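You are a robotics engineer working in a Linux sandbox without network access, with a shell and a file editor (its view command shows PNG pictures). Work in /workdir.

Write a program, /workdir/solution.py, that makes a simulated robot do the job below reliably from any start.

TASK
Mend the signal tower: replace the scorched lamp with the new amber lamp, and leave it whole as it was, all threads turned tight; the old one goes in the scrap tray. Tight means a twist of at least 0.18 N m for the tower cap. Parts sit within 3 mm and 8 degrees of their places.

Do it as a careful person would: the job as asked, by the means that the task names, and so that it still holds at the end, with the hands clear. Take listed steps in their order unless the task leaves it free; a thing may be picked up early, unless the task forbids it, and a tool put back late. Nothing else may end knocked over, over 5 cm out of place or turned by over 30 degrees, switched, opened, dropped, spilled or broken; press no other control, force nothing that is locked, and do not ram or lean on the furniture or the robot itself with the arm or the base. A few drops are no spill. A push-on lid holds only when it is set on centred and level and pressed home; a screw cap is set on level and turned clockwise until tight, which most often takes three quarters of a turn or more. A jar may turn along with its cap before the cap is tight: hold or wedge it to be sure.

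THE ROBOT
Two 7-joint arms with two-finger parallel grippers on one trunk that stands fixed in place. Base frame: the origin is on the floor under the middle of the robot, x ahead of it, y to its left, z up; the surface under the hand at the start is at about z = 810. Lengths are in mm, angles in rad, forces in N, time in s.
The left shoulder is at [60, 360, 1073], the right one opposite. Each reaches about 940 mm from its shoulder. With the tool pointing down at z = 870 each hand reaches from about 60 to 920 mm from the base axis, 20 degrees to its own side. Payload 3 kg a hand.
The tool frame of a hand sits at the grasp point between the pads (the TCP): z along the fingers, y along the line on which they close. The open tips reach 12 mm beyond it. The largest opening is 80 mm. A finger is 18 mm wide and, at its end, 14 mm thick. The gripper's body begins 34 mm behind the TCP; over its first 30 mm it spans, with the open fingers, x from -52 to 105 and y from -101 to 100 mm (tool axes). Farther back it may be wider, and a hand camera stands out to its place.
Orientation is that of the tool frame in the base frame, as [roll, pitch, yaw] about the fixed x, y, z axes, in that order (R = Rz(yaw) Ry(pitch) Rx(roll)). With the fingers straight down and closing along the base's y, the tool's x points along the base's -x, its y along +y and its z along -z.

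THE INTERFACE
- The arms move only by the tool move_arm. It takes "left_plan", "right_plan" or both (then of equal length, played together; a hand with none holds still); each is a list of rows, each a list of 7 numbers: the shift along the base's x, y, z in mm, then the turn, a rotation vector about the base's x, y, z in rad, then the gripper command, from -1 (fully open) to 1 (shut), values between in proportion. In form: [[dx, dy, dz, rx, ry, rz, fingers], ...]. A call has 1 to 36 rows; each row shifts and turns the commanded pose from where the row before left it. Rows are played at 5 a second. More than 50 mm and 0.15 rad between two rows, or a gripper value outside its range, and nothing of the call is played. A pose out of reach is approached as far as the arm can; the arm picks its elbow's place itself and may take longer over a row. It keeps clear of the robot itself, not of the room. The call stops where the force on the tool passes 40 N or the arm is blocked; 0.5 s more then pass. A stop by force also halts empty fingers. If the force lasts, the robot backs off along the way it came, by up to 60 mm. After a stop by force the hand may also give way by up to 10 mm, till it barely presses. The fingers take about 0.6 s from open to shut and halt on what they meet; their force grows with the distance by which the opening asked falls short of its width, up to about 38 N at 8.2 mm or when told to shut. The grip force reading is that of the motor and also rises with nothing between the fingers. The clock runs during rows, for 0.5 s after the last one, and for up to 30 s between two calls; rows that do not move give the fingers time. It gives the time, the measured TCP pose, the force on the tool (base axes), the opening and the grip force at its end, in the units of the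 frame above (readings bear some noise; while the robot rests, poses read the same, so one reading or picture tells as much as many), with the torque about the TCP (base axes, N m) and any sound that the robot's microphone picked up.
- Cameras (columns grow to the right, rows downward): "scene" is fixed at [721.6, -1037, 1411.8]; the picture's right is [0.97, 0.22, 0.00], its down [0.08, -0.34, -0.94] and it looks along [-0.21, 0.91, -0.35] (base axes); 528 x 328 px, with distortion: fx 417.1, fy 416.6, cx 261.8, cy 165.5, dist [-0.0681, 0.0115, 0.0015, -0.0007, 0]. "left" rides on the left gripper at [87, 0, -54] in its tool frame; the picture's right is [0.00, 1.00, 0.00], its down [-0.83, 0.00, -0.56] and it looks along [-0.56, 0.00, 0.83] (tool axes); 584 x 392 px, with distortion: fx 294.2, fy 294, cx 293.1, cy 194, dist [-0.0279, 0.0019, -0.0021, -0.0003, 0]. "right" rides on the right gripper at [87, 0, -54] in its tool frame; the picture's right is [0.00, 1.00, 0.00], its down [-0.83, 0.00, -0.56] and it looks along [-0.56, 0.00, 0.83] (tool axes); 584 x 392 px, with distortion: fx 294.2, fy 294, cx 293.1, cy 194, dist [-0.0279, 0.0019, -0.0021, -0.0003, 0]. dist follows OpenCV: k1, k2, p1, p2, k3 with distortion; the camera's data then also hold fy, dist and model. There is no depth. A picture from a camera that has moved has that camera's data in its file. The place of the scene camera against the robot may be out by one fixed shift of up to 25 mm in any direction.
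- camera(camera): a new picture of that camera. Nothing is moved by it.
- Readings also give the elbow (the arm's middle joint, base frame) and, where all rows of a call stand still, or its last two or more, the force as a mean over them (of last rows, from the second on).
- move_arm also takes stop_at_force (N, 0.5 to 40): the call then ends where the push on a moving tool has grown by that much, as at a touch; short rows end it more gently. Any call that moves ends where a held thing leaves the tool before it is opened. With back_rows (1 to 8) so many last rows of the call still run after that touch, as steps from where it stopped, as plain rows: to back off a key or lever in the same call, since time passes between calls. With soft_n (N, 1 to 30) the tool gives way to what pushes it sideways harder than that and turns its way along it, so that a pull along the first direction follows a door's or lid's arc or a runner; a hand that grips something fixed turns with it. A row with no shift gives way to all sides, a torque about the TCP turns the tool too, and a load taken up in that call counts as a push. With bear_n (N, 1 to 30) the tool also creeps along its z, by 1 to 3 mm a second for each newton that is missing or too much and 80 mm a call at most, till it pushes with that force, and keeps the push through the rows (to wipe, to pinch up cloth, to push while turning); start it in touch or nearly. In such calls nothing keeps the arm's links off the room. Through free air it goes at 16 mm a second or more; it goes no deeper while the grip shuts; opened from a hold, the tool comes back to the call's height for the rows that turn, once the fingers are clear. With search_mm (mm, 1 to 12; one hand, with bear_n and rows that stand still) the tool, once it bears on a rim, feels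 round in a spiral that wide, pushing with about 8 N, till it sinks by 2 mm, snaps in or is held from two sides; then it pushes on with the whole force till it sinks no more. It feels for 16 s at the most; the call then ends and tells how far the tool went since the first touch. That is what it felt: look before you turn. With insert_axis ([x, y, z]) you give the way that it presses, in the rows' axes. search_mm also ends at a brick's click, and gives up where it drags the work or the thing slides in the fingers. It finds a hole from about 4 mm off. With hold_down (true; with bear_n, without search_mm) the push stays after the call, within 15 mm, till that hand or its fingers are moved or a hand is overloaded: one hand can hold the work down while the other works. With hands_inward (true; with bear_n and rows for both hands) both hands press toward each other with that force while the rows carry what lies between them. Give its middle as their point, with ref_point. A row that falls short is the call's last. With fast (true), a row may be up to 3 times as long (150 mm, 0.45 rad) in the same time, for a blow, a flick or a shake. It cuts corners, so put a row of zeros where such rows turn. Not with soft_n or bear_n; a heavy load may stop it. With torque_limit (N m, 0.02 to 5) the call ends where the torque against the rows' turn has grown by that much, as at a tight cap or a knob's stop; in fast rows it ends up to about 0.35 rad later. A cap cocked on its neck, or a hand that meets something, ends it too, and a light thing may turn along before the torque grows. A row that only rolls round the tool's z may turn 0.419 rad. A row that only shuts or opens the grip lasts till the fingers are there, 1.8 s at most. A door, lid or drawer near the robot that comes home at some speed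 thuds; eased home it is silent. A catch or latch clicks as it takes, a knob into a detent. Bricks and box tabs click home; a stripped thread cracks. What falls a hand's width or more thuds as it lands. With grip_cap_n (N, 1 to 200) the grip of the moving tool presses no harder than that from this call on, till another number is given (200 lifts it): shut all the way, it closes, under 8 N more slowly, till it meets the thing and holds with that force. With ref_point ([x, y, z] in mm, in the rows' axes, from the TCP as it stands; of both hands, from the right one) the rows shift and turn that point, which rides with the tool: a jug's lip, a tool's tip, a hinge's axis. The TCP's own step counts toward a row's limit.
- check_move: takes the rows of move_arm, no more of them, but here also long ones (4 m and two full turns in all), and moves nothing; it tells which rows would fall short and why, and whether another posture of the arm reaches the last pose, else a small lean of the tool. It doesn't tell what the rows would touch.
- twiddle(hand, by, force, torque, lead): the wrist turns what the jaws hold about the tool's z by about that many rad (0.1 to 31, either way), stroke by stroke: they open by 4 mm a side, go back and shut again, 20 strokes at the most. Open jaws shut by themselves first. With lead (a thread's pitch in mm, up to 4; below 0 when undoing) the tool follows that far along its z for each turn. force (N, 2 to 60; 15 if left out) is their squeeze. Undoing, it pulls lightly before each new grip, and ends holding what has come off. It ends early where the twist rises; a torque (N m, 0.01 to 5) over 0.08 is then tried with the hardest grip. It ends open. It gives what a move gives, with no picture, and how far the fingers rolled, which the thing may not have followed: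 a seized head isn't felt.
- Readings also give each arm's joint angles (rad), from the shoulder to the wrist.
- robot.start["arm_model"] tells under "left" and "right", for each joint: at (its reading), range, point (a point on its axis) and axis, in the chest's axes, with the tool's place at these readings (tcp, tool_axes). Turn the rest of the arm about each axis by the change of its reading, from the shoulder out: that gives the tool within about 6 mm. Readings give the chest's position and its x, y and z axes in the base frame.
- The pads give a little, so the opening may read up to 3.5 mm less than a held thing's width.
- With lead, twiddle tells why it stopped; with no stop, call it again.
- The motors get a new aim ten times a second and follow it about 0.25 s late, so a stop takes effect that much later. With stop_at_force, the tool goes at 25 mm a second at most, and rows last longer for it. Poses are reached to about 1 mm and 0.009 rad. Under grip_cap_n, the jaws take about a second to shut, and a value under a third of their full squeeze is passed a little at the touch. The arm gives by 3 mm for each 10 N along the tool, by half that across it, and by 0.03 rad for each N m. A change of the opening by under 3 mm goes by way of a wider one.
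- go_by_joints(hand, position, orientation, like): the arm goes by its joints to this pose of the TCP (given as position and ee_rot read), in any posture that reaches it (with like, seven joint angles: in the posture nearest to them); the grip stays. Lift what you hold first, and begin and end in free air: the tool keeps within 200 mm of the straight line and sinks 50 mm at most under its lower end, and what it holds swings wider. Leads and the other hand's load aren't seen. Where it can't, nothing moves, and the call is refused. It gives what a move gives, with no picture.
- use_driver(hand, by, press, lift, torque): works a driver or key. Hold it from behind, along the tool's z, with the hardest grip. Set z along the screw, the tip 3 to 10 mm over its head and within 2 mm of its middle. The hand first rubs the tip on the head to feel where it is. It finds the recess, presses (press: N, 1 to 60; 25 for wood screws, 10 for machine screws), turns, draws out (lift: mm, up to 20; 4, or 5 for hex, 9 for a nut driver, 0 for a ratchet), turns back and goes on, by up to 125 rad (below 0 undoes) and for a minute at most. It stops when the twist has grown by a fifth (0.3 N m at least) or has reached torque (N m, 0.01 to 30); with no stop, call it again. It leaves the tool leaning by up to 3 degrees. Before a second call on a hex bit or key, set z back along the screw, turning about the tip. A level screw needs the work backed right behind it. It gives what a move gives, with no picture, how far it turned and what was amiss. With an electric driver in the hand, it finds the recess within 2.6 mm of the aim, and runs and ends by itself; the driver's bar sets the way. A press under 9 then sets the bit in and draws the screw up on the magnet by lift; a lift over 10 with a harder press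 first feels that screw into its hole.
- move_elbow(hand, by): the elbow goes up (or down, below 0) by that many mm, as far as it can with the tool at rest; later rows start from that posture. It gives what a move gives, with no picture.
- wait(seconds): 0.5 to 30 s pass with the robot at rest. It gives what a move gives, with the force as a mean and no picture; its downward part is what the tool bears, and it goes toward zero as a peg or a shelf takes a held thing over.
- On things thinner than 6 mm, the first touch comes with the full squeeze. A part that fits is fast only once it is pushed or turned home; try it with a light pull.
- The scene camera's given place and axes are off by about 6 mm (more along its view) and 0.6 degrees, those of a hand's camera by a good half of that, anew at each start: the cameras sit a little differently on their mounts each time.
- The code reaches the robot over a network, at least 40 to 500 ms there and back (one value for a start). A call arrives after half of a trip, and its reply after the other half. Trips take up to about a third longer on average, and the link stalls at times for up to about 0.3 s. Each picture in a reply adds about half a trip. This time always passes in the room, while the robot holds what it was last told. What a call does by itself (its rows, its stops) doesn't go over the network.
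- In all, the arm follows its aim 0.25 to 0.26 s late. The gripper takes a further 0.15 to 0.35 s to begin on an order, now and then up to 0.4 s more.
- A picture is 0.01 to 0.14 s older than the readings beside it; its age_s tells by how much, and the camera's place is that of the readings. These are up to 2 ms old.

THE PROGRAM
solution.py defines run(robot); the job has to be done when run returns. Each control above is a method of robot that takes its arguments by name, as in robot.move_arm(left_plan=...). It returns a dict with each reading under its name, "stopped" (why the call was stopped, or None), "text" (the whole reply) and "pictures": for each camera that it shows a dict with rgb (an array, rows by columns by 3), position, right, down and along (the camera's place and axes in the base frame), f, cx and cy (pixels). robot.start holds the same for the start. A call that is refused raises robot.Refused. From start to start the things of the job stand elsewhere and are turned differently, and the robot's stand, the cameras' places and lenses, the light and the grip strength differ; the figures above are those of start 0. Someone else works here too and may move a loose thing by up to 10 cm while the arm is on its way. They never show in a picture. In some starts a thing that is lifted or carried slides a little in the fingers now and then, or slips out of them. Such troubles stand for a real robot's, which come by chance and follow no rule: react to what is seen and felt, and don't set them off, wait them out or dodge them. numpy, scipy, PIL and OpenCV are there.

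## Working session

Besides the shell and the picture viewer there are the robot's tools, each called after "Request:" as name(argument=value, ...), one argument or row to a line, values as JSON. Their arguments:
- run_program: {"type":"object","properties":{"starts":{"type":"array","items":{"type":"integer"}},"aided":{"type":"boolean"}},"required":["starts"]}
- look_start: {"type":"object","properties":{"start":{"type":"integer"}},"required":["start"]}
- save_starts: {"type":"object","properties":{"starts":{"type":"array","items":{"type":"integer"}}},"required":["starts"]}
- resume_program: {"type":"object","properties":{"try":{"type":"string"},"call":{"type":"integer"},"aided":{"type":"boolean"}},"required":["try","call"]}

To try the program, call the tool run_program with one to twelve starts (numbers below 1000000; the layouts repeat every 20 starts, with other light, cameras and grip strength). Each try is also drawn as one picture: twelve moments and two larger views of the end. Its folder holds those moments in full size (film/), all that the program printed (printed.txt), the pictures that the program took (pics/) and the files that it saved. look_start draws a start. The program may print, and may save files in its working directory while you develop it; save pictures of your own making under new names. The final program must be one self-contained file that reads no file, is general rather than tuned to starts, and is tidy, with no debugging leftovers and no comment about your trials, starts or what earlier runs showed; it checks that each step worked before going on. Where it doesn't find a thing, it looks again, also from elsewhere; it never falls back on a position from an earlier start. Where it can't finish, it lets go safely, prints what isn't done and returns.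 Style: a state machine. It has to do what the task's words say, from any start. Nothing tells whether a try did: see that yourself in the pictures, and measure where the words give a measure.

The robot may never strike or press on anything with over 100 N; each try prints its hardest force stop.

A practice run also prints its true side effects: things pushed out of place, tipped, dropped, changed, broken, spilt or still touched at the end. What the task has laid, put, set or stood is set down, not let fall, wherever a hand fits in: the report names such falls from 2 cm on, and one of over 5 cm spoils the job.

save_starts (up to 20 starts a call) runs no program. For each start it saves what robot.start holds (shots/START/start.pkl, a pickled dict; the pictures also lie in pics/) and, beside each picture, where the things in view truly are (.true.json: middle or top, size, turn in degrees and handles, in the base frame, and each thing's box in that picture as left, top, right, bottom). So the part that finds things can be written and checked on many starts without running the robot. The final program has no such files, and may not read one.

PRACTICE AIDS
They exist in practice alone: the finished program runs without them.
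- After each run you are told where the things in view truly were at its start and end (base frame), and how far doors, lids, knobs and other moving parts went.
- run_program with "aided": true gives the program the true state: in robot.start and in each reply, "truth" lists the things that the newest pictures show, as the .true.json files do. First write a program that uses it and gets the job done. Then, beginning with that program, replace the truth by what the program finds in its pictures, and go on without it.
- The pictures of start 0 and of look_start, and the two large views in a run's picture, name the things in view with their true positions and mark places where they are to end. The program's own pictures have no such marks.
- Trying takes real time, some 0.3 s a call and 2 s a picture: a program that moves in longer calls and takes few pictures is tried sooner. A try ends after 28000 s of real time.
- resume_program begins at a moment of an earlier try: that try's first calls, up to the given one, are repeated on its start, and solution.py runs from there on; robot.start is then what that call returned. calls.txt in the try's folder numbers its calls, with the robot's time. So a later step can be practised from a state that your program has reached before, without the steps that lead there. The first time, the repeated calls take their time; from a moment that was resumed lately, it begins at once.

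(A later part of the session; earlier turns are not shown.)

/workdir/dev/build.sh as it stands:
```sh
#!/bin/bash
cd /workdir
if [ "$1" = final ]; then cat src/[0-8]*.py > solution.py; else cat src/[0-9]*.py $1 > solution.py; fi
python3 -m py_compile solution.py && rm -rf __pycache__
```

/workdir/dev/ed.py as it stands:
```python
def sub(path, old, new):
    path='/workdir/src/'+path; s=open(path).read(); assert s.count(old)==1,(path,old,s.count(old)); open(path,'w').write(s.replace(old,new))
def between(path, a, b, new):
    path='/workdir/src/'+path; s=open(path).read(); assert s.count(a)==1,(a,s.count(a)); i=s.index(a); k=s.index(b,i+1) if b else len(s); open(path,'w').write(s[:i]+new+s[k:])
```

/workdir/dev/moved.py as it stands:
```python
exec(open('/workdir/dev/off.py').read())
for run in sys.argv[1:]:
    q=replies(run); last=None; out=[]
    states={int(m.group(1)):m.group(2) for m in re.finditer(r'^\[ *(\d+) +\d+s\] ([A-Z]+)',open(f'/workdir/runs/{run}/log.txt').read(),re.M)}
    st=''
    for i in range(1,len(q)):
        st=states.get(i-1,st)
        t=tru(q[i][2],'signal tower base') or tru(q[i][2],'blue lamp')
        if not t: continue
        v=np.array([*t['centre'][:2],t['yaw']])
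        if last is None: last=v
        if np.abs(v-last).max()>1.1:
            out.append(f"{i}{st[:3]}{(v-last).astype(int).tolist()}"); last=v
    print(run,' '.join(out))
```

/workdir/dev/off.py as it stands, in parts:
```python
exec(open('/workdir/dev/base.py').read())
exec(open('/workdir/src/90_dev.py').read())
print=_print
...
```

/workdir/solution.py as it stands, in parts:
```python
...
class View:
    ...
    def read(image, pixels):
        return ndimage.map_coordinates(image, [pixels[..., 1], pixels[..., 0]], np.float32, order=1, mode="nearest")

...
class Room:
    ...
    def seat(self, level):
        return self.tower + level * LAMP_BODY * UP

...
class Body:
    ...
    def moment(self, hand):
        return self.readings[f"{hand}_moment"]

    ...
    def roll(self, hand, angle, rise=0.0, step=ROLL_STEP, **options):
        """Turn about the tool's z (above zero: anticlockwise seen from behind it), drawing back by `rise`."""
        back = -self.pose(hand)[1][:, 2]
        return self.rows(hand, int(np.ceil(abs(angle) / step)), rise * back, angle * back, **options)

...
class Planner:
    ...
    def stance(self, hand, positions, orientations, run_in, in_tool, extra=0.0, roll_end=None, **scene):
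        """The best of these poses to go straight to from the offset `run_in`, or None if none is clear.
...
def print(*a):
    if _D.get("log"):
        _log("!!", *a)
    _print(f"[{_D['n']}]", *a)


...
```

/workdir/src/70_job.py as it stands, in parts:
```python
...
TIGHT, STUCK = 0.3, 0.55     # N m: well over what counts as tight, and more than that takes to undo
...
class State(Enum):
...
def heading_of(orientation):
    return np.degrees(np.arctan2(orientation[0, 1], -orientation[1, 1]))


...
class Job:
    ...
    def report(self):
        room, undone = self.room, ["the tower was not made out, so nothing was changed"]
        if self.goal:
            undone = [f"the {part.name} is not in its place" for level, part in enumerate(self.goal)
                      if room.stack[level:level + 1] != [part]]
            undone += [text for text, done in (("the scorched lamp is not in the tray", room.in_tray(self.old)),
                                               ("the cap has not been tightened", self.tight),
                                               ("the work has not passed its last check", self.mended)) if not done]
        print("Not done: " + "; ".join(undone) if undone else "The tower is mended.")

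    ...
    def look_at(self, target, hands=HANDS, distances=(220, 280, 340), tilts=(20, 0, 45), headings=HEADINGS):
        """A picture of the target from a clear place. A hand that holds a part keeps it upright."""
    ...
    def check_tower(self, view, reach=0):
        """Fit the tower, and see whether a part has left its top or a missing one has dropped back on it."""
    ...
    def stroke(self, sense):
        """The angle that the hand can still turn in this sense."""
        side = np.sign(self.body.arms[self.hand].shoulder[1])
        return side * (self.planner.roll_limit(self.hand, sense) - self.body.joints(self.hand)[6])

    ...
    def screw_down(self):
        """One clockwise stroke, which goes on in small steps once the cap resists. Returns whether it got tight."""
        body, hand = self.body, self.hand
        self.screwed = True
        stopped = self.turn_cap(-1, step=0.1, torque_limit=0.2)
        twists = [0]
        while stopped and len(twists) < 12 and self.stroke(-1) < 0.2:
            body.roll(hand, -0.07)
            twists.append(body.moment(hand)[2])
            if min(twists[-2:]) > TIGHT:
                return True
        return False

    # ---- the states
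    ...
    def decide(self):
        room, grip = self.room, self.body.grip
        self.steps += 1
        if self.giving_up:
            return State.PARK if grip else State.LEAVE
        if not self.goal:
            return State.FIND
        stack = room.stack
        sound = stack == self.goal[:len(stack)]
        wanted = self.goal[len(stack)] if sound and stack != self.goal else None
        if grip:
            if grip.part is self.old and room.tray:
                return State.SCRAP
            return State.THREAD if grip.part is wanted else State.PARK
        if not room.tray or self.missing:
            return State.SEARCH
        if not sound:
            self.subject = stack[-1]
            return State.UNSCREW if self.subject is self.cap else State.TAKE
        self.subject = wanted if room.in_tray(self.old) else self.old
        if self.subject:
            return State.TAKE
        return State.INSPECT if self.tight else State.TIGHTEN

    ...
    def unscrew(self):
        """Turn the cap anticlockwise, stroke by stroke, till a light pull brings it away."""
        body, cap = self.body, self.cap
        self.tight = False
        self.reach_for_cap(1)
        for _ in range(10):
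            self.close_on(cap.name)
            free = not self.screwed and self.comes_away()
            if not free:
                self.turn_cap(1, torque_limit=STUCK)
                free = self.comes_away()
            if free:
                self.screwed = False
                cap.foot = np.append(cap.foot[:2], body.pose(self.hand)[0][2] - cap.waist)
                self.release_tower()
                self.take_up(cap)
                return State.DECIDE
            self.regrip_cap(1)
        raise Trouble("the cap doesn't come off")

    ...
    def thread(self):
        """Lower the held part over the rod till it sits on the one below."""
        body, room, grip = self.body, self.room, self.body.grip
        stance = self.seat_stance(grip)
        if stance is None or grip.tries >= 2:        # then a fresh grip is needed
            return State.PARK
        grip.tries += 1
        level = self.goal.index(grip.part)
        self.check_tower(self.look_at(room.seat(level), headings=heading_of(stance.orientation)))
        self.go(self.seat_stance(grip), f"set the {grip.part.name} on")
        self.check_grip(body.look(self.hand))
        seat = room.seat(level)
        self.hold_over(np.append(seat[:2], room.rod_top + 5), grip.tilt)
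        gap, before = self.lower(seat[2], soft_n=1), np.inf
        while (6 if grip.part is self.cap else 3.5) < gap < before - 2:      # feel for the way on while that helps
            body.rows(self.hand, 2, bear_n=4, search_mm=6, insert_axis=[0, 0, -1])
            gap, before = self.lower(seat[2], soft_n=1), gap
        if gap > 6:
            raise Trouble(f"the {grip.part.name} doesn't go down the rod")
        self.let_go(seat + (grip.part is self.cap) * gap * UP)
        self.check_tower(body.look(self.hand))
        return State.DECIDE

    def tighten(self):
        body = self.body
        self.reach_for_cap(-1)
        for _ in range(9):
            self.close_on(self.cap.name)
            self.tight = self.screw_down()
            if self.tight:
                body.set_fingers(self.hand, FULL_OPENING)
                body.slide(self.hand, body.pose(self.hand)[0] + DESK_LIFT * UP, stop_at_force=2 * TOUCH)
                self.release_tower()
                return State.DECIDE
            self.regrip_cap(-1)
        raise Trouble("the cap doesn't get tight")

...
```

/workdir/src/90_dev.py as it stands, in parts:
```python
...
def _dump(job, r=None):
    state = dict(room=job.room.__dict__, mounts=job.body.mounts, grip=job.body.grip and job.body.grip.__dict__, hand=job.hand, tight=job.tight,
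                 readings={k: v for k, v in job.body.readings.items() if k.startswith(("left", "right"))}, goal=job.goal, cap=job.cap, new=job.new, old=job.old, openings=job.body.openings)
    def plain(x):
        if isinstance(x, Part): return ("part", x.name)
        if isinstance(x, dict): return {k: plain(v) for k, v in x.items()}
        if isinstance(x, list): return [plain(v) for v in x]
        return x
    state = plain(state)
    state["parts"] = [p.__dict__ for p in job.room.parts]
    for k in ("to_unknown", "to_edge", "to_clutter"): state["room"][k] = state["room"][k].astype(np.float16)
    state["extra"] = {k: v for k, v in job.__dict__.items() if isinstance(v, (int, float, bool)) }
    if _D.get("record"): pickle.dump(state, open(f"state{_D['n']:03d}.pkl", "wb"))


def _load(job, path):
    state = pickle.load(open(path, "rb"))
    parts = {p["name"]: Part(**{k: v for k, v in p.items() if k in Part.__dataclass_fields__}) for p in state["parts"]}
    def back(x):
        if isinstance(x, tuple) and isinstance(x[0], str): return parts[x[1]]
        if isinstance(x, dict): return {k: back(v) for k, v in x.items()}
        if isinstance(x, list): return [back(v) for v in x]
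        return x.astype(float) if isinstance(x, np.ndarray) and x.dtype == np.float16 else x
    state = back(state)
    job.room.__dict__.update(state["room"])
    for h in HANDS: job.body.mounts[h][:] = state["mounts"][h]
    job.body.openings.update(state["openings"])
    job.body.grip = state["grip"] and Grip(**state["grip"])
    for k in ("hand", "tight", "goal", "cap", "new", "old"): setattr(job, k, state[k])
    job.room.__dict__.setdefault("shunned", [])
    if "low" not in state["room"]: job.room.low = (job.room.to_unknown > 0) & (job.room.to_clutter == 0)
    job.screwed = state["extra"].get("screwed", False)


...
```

View /workdir/dev/o.png

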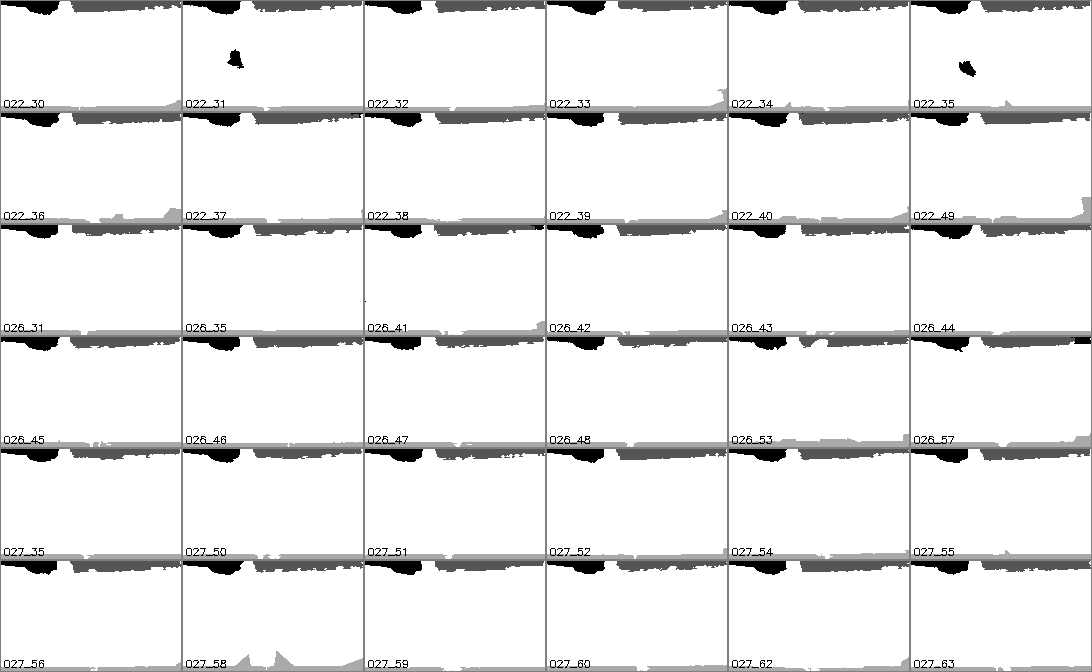

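```bash
cd /workdir; cat dev/lg.sh; dev/lg.sh 027_start52 188 275 230 | cut -c1-230; echo; dev/lg.sh 027_start60 168 200 230
```

```text
#!/bin/bash
# lg.sh run from to
awk -v a=$2 -v b=$3 '{n=substr($0,2,3)+0; if (n>=a && n<=b) print}' /workdir/runs/$1/log.txt | grep -v "  J \|  C \| parts: " | sed 's/ \+/ /g; s/^\[ *\([0-9]*\) *[0-9]*s\]/\1/' | cut -c1-${4:-150}
188 M r 1 [ 0.2 -0.1 -18. ] r0.00 -> [678.3, 29.9, 1094.7] F [-0.7, 0.5, -0.2] Mz 0.03 w 48.9 stop_a=6.0 
189 M r 1 [-0. 1.1 0.4] r0.01 -> [678.1, 31.4, 1094.6] F [0.5, 0.1, -0.2] Mz 0.03 w 48.9 
190 M r 22 [ 0. 0. -63.9] r0.00 -> [679.1, 31.0, 1036.5] F [-0.1, -0.6, 0.7] Mz -0.01 w 48.9 stop_a=3.0 soft_n=1 in row 22 (right hand): the force on the tool changed by as much as was asked; the commanded pose now 
190 gap 0.8
191 M r 1 [0. 0. 0.] r0.00 -> [679.1, 31.0, 1036.5] F [-0.3, -0.2, -1.1] Mz 0.03 w 80.0 
192 M r 4 [ 0. 0. 76.5] r0.00 -> [679.1, 31.6, 1113.6] F [-0.2, 0.2, -0.7] Mz -0.02 w 80.0 stop_a=6.0 
194 tower [678.8 30.1 895.8] [-0.2 0.1 0.3] standing:1.00 standing:0.17
194 TAKE cap
194 go take the cap right h160 t0 cost 0.67
199 M r 1 [ 1.1 -0.8 0. ] r0.00 -> [588.1, 166.3, 887.0] F [0.2, 0.0, 0.2] Mz -0.02 w 80.0 stop_a=6.0 
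200 M r 3 [ 0.2 0.5 -60.2] r0.00 -> [588.0, 166.0, 826.0] F [0.4, 0.3, -0.1] Mz 0.03 w 80.0 stop_a=6.0 
201 M r 1 [0.3 0.8 0.8] r0.00 -> [588.8, 166.9, 826.8] F [0.0, -0.4, 0.3] Mz 0.01 w 80.0 
202 M r 1 [0. 0. 0.] r0.00 -> [588.6, 166.9, 826.4] F [0.6, 0.6, 0.1] Mz 0.02 w 49.6 
203 M r 3 [ 0. 0. 60.] r0.00 -> [590.0, 167.2, 885.3] F [-0.7, 0.1, -0.5] Mz 0.0 w 49.6 stop_a=6.0 
203 THREAD 
203 go look from right h-180 t0 cost 2.36
205 !! THREAD: the right arm was stopped on its way: stopped (right hand): the held thing left the tool; the commanded pose is now the measured one
205 RECOVER 
206 M r 1 [0. 0. 0.] r0.00 -> [602.9, 160.9, 957.6] F [-0.7, 0.0, 0.3] Mz 0.01 w 62.4 
207 M r 1 [0. 0. 0.] r0.00 -> [602.9, 161.0, 957.6] F [0.3, 0.3, -0.2] Mz 0.02 w 79.7 
207 go look from right h100 t50 cost 0.97
211 tower [678.4 30.3 895.8] [-0.6 0.3 0.3] standing:0.86 standing:0.61 standing:0.64
211 SEARCH 
211 go look from left h60 t20 cost 1.23
217 TAKE cap
217 go take the cap left h-15 t-29 cost 0.85
222 M l 1 [ 1.5 -0.5 0. ] r0.01 -> [640.6, 289.4, 887.4] F [-0.6, 0.4, 0.1] Mz 0.03 w 79.6 stop_a=6.0 
223 M l 3 [ 0.5 -0.1 -60.6] r0.00 -> [642.1, 289.4, 826.2] F [0.7, -0.6, 0.1] Mz -0.01 w 79.6 stop_a=6.0 
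224 M l 1 [-1. -0.1 0.6] r0.00 -> [642.1, 289.3, 826.4] F [-0.7, 0.4, 0.3] Mz 0.01 w 79.6 
225 M l 1 [-1. 0. 0.4] r0.01 -> [640.6, 289.3, 826.7] F [0.1, 0.2, -0.1] Mz -0.02 w 79.6 
226 M l 1 [0. 0. 0.] r0.00 -> [640.7, 289.3, 826.7] F [-0.9, 0.2, 0.2] Mz 0.01 w 49.5 
227 M l 3 [ 0. 0. 60.] r0.00 -> [641.2, 287.4, 888.2] F [-1.0, 0.4, -0.3] Mz 0.0 w 49.5 stop_a=6.0 
227 THREAD 
227 PARK 
227 go set a part down left h-130 t52 cost 0.72
232 grip [-2.9 0. -8.2] tilt 151.0 err [0.9 0.5 1.6] tilt 98.9/99 held:0.78
233 M l 1 [ 0.1 -0.4 -11.2] r0.01 -> [686.8, 198.4, 886.5] F [0.1, -1.0, -0.4] Mz 0.02 w 49.5 stop_a=6.0 
234 M l 19 [ 0. 0. -55.] r0.00 -> [687.3, 199.2, 837.2] F [0.9, -0.1, 0.5] Mz -0.01 w 49.5 stop_a=3.0 in row 19 (left hand): the force on the tool changed by as much as was asked; the commanded pose now l
234 gap 0.7
235 M l 1 [0. 0. 0.] r0.00 -> [687.3, 199.1, 837.2] F [-0.6, 0.5, 1.0] Mz 0.02 w 79.8 
236 M l 3 [ 0. 0. 60.] r0.00 -> [686.7, 199.0, 899.5] F [0.3, -1.0, -0.1] Mz -0.02 w 79.8 stop_a=6.0 
238 SEARCH 
238 go look from left h80 t20 cost 1.25
242 TAKE cap
242 go look from left h60 t-20 cost 0.88
245 go take the cap left h-128 t-15 cost 0.39
251 M l 1 [-2.3 -2.6 0. ] r0.01 -> [674.3, 211.0, 896.4] F [-0.5, 0.2, 0.0] Mz -0.02 w 79.8 stop_a=6.0 
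252 M l 3 [ -0.2 -0.7 -60.6] r0.01 -> [673.7, 211.6, 835.1] F [0.4, -0.1, -0.6] Mz 0.01 w 79.8 stop_a=6.0 
253 M l 1 [ 0.4 -1.3 0.7] r0.01 -> [673.6, 209.8, 836.3] F [-0.4, 0.8, -0.2] Mz -0.02 w 79.8 
254 M l 1 [0. 0. 0.] r0.00 -> [673.5, 209.8, 836.1] F [0.0, -0.4, -0.6] Mz 0.0 w 48.7 
255 M l 3 [ 0. 0. 60.] r0.00 -> [673.3, 208.0, 896.4] F [0.2, 0.7, -1.2] Mz 0.01 w 48.7 stop_a=6.0 
255 THREAD 
255 go look from left h-120 t-15 cost 1.03
259 tower [678. 30.2 895.8] [-1. 0.2 0.3] standing:0.90 standing:0.57
259 go set the cap on left h-110 t75 cost 0.46
264 grip [-12.2 -0. 3.6] tilt 74.6 err [0.4 1.3 2.2] tilt 0.1/2 held:0.39
265 M l 1 [ -0.4 -0. -16.8] r0.00 -> [677.7, 30.7, 1083.3] F [0.2, 0.7, -0.3] Mz 0.04 w 48.7 stop_a=6.0 
266 M l 10 [ 0. 0. -27.7] r0.00 -> [678.6, 31.6, 1069.9] F [2.4, -0.4, -1.6] Mz -0.02 w 48.7 stop_a=3.0 soft_n=1 in row 6 (left hand): the force on the tool changed by as much as was asked; the commanded pose now li
266 gap 9.2
267 M l 2 [0. 0. 0.] r0.00 -> [679.7, 31.4, 1064.9] F [0.6, 0.8, 0.0] Mz -0.01 w 48.7 bear_n=4 search=6 insert=[0, 0, -1] in row 2 (left hand): it sank and bears again, or is held from two sides; the commanded pose is now th
268 M l 4 [ 0. 0. -9.2] r0.00 -> [679.7, 31.4, 1064.9] F [0.4, 0.1, 0.9] Mz 0.0 w 48.7 stop_a=3.0 soft_n=1 in row 2 (left hand): the force on the tool changed by as much as was asked; the commanded pose now li
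268 gap 4.2
269 M l 1 [0. 0. 0.] r0.00 -> [679.7, 31.4, 1064.9] F [0.3, -0.4, 0.4] Mz 0.02 w 79.8 
270 M l 2 [ 0. 0. 34.3] r0.00 -> [679.4, 30.9, 1100.2] F [0.3, 0.7, 0.3] Mz 0.01 w 79.8 stop_a=6.0 
272 tower [679.2 30.7 895.8] [0.2 0.7 0.3] standing:0.64 standing:0.00
272 TIGHTEN 
272 go steady the tower left h40 t83 cost 1.78

173 M l 1 [ 0.9 -0.6 0. ] r0.00 -> [460.2, -23.8, 898.1] F [-0.1, 0.4, 0.6] Mz 0.02 w 79.9 stop_a=6.0 
174 M l 3 [ 0.1 -0.2 -60.1] r0.00 -> [460.8, -22.7, 837.3] F [0.2, 0.4, 0.6] Mz 0.0 w 79.9 stop_a=6.0 
175 M l 1 [-0.5 -1.3 0.7] r0.00 -> [460.1, -24.3, 838.5] F [-0.8, -0.4, -0.1] Mz -0.01 w 79.9 
176 M l 1 [0. 0. 0.] r0.00 -> [460.1, -24.5, 838.6] F [0.1, 0.0, 3.0] Mz -0.02 w 48.6 
177 M l 3 [ 0. 0. 60.] r0.00 -> [460.1, -25.2, 898.6] F [-0.2, 0.2, -0.7] Mz -0.02 w 48.6 stop_a=6.0 
177 THREAD 
177 go look from left h80 t46 cost 0.86
178 !! THREAD: the left arm was stopped on its way: stopped (left hand): the held thing left the tool; the commanded pose is now the measured one
178 RECOVER 
179 M l 1 [0. 0. 0.] r0.00 -> [561.6, -16.0, 1118.0] F [-0.3, 0.0, -0.9] Mz -0.02 w 61.7 
180 M l 1 [0. 0. 0.] r0.00 -> [561.6, -16.0, 1118.0] F [0.7, -0.3, -0.2] Mz 0.0 w 80.1 
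180 go look from left h60 t50 cost 0.93
183 tower [578.8 80.3 896. ] [-1.2 0.3 0.5] standing:0.86 standing:0.49 standing:0.46
183 TAKE red lamp
183 go take the red lamp left h70 t40 cost 0.54
187 M l 1 [-0.2 -0.2 0. ] r0.00 -> [535.3, -18.3, 897.9] F [0.5, 0.1, 0.0] Mz -0.01 w 80.1 stop_a=6.0 
188 M l 3 [ -0.2 -0.2 -59.9] r0.00 -> [534.3, -19.2, 838.5] F [0.5, 0.9, -0.5] Mz 0.02 w 80.1 stop_a=6.0 
189 M l 1 [ 0.8 0.7 -0.5] r0.01 -> [534.9, -18.2, 838.3] F [-0.2, 0.1, 0.5] Mz 0.04 w 80.1 
190 M l 1 [0. 0. 0.] r0.00 -> [534.9, -18.1, 838.1] F [0.8, -0.4, -0.4] Mz -0.04 w 49.1 
191 M l 3 [ 0. 0. 60.] r0.00 -> [535.2, -18.8, 898.0] F [0.4, 0.7, -1.1] Mz -0.01 w 49.1 stop_a=6.0 
191 THREAD 
191 go look from left h80 t40 cost 0.84
194 tower [578.6 80.4 896. ] [-1.4 0.4 0.5] standing:0.76 standing:0.44
194 go set the red lamp on left h90 t40 cost 0.35
197 grip [-17.2 -0. 20.8] tilt 39.9 err [-0.3 -0.1 0.8] tilt 0.3/0 held:0.88
198 M l 1 [ -0.1 -0.5 -16.8] r0.01 -> [578.2, 80.2, 1097.0] F [-1.2, -0.1, 0.1] Mz 0.01 w 49.1 stop_a=6.0 
199 M l 22 [ 0. 0. -64.8] r0.00 -> [578.7, 79.9, 1083.4] F [0.2, -0.2, -0.2] Mz -0.03 w 49.1 stop_a=3.0 soft_n=1 in row 7 (left hand): the force on the tool changed by as much as was asked; the commanded pose now li
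199 gap 46.2
200 M l 2 [0. 0. 0.] r0.00 -> [577.2, 81.9, 1037.8] F [6.4, -3.6, 4.7] Mz -0.03 w 49.1 bear_n=4 search=6 insert=[0, 0, -1] 
```

```bash
cd /workdir; grep -h "gap " runs/027_start*/log.txt | awk '{print $NF}' | tr '\n' ' '; echo; grep -c "search=" runs/027_start*/log.txt | tr '\n' ' '; for r in runs/027_start*; do python3 dev/moved.py $(basename $r) 2>&1 | tail -3 | cut -c1-160; done | head -40
```

```text
-0.4 -0.0 2.3 2.2 2.4 4.6 0.1 -0.5 2.3 86.2 14.4 1.6 43.4 1.3 2.5 0.3 0.8 1.3 68.9 0.4 32.2 0.3 3.7 0.7 0.2 1.1 70.9 0.8 0.8 0.7 9.2 4.2 0.1 0.7 0.5 69.2 0.4 31.1 0.5 3.2 0.9 0.5 1.0 0.8 31.7 1.1 2.4 -2.2 0.5 1.4 24.7 0.7 0.7 9.0 4.1 0.2 0.9 1.6 0.8 0.9 3.2 0.2 -0.4 0.2 0.1 46.2 0.3 7.1 1.9 0.5 0.9 -0.0 69.3 0.5 0.6 3.5 0.2 0.1 0.2 67.8 0.6 23.7 0.1 2.8 
runs/027_start35/log.txt:0 runs/027_start50/log.txt:3 runs/027_start51/log.txt:2 runs/027_start52/log.txt:2 runs/027_start54/log.txt:2 runs/027_start55/log.txt:1 runs/027_start56/log.txt:2 runs/027_start58/log.txt:0 runs/027_start59/log.txt:0 runs/027_start60/log.txt:2 runs/027_start62/log.txt:1 runs/027_start63/log.txt:2 027_start35 
027_start50 
027_start51 
027_start52 298TIG[-2, 0, 0]
027_start54 75UNS[-1, 1, -2]
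027_start55 
027_start56 46UNS[-1, 1, -2] 70UNS[-1, 1, -2] 71UNS[2, 0, 1] 74UNS[-2, 0, -1] 78UNS[2, 0, 0] 81UNS[-2, 0, 1] 209THR[-1, 2, 0] 211THR[1, -2, 0]
027_start58 
027_start59 
027_start60 
027_start62 228TIG[-1, 0, -2]
027_start63 46UNS[0, 1, -2] 229TIG[-2, 0, -1]
```

```bash
cd /workdir; dev/build.sh final; wc -l solution.py; awk 'length>120{print FILENAME": "FNR": "length}' solution.py; python3 - <<'E'
import ast,re,collections
src=open('/workdir/solution.py').read(); t=ast.parse(src)
words=collections.Counter(re.findall(r'[A-Za-z_]\w*',src))
defs=set()
for n in ast.walk(t):
    if isinstance(n,(ast.FunctionDef,ast.ClassDef)): defs.add(n.name)
    if isinstance(n,ast.Name) and isinstance(n.ctx,ast.Store): defs.add(n.id)
    if isinstance(n,ast.Attribute) and isinstance(n.ctx,ast.Store): defs.add(n.attr)
    if isinstance(n,ast.alias): defs.add((n.asname or n.name).split('.')[0])
    if isinstance(n,ast.arg): defs.add(n.arg)
print('once:',sorted(d for d in defs if words[d]<2))
# unused locals/args per function
for f in ast.walk(t):
    if isinstance(f,ast.FunctionDef):
        st={n.id for n in ast.walk(f) if isinstance(n,ast.Name) and isinstance(n.ctx,ast.Store)}|{a.arg for a in f.args.args}
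        ld={n.id for n in ast.walk(f) if isinstance(n,ast.Name) and isinstance(n.ctx,ast.Load)}
        u=st-ld-{'_','self'}
        if u: print(f.name,f.lineno,u)
print(re.findall(r'\n{4,}',src), [l for l in src.split('\n') if l!=l.rstrip()])
print([ (i+1,l.strip()) for i,l in enumerate(src.split('\n')) if re.search(r'open\(|pickle|truth|print\(|sleep|import os',l)])
E
grep -n "#" solution.py | cut -c1-150 | head -60
```

```text
1823 solution.py
once: ['decide', 'find', 'inspect', 'leave', 'park', 'recover', 'scrap', 'survey', 'tighten', 'unscrew']
[] []
[(1264, 'print(f"{state.name}: {trouble}")'), (1277, 'print("Not done: " + "; ".join(undone) if undone else "The tower is mended.")')]
16:# Sizes of the things, in mm.
17:RADIUS = 25.0                # lamps and cap
18:LAMP_BODY = 38.0             # a lamp without its spigot: the pitch of the stack
22:STACK_FOOT = 85.0            # the lowest lamp's foot above the desk
29:LOW_HEIGHT = 45.0            # flat clutter, such as a keyboard
30:UNKNOWN_HEIGHT = 360.0       # whatever is not seen to be bare desk or flat is taken to stand this high
36:# ---------------------------------------------------------------- geometry
169:# ---------------------------------------------------------------- pictures
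193:        self.bluish = np.clip(60 + 600 * (tint - np.median(tint)), 0, 160)      # the same in light and in shade
194:        self.nearness = np.zeros(self.grey.shape, np.float32)                   # 1 / distance of what blocks the view
253:# A ring edge: radius, height, the end that it belongs to (1: top, -1: bottom), the part of it that shows, and where
254:# its brighter side lies (outward, upward). "wall" shows where the wall faces the camera, and "crest" too while that
255:# end is turned away. While the end is in sight "face" shows all round, "near" where the wall does, "far" elsewhere.
395:# ---------------------------------------------------------------- finding things
708:# ---------------------------------------------------------------- the room
710:OWN_SPACE = 300.0            # so far ahead of the robot nothing stands
735:        self.tower = None            # foot of the lowest lamp
736:        self.tray = None             # foot and long axis
738:        self.shunned = []            # places where a part could not be set down
739:        self.bare = self.low = np.zeros(GRID.shape[:2], bool)        # bare desk, and flat clutter
835:# ---------------------------------------------------------------- the robot
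839:DESK_TILTS = (-33.0, 52.0)   # so far the hand can lean either way with its fingers at the desk
858:    tries: int = 0               # at threading it on the rod
891:        self.grip = None             # the part that is being carried
892:        self.steadying = None        # the hand that is round the tower's housing
990:# ---------------------------------------------------------------- planning
995:ROLL_MARGIN, LONGEST_SWING = 0.5, 1.3        # rad
1028:        self.refused = {hand: [] for hand in HANDS}      # postures to which the robot would not go
1197:# ---------------------------------------------------------------- the job
1203:TOUCH = 3.0                  # N
1204:TIGHT, STUCK = 0.3, 0.55     # N m: well over what counts as tight, and more than that takes to undo
1205:BURNT = 0.11                 # share of a lamp's side
1250:        self.goal = []               # the parts of the mended tower, from the bottom up
1251:        self.subject = None          # the part that the next step is about
1252:        self.views = [self.body.view(hand, robot.start["pictures"][hand]) for hand in HANDS]     # for the map
1253:        self.hand = HANDS[0]         # the hand that worked last
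1254:        self.screwed = True          # whether the cap is on its thread
1255:        self.tight = self.mended = False     # what the program has made sure of
1288:    # ---- looking
1357:    # ---- stances
1435:    # ---- handling
1598:    # ---- the states
1708:        if part.lies and part is not self.old:       # only an end shows which is the top
1753:        if stance is None or grip.tries >= 2:        # then a fresh grip is needed
1763:        while (6 if grip.part is self.cap else 3.5) < gap < before - 2:      # feel for the way on while that helps
```

```bash
cd /workdir; python3 - <<'E'
exec(open('/workdir/dev/ed.py').read())
f='70_job.py'
sub(f,'''        self.tight = self.mended = False     # what the program has made sure of
''','''        self.twist = 0.0             # that the cap has taken since it was last undone
        self.mended = False          # whether the finished work has passed its check
''')
sub(f,'''("the cap has not been tightened", self.tight),''','''("the cap has not been tightened", self.twist > TIGHT),''')
sub(f,'''        print("Not done: " + "; ".join(undone) if undone else "The tower is mended.")
''','''        print("Not done: " + "; ".join(undone) if undone else f"Mended, with the cap tight at {self.twist:.2f} N m.")
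''')
sub(f,'''once the cap resists. Returns whether it got tight."""''','''once the cap resists. Returns the twist that it took."""''')
sub(f,'''        while stopped and len(twists) < 12 and self.stroke(-1) < 0.2:
            body.roll(hand, -0.07)
            twists.append(body.moment(hand)[2])
            if min(twists[-2:]) > TIGHT:
                return True
        return False
''','''        while stopped and min(twists[-2:]) <= TIGHT and len(twists) < 12 and self.stroke(-1) < 0.2:
            body.roll(hand, -0.07)
            twists.append(body.moment(hand)[2])
        return min(twists[-2:])
''')
sub(f,'''State.INSPECT if self.tight else''','''State.INSPECT if self.twist > TIGHT else''')
sub(f,'''        self.tight = False
''','''        self.twist = 0.0
''')
sub(f,'''            self.tight = self.screw_down()
            if self.tight:
''','''            self.twist = self.screw_down()
            if self.twist > TIGHT:
''')
sub(f,'''        self.check_tower(self.look_at(room.seat(level), headings=heading_of(stance.orientation)))
''','''        if not self.check_tower(self.look_at(room.seat(level), headings=heading_of(stance.orientation))):
            return State.DECIDE
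''')
sub('90_dev.py','tight=job.tight,','tight=job.twist,')
sub('90_dev.py','''    job.screwed = state''','''    job.twist = float(state["tight"])
    job.screwed = state''')
E
grep -n "tight" src/70_job.py; dev/build.sh final; awk 'length>120{print FILENAME": "FNR": "length}' solution.py; head -c 1500 start0/pics/000_scene.true.json 2>/dev/null || ls start0/pics; tail -5 runs/027_start63/calls.txt | cut -c1-250
```

```text
10:TIGHT, STUCK = 0.3, 0.55     # N m: well over what counts as tight, and more than that takes to undo
82:                                               ("the cap has not been tightened", self.twist > TIGHT),
84:        print("Not done: " + "; ".join(undone) if undone else f"Mended, with the cap tight at {self.twist:.2f} N m.")
209:        """The stance and grip with which to take a part; in a tight place the search is a finer one."""
578:    def tighten(self):
590:        raise Trouble("the cap doesn't get tight")
000_left.json
000_left.png
000_right.json
000_right.png
000_scene.json
000_scene.png
265 625.8 s go_by_joints
266 626.9 s wait
267 627.1 s camera
268 631.2 s go_by_joints
269 632.1 s go_by_joints
```

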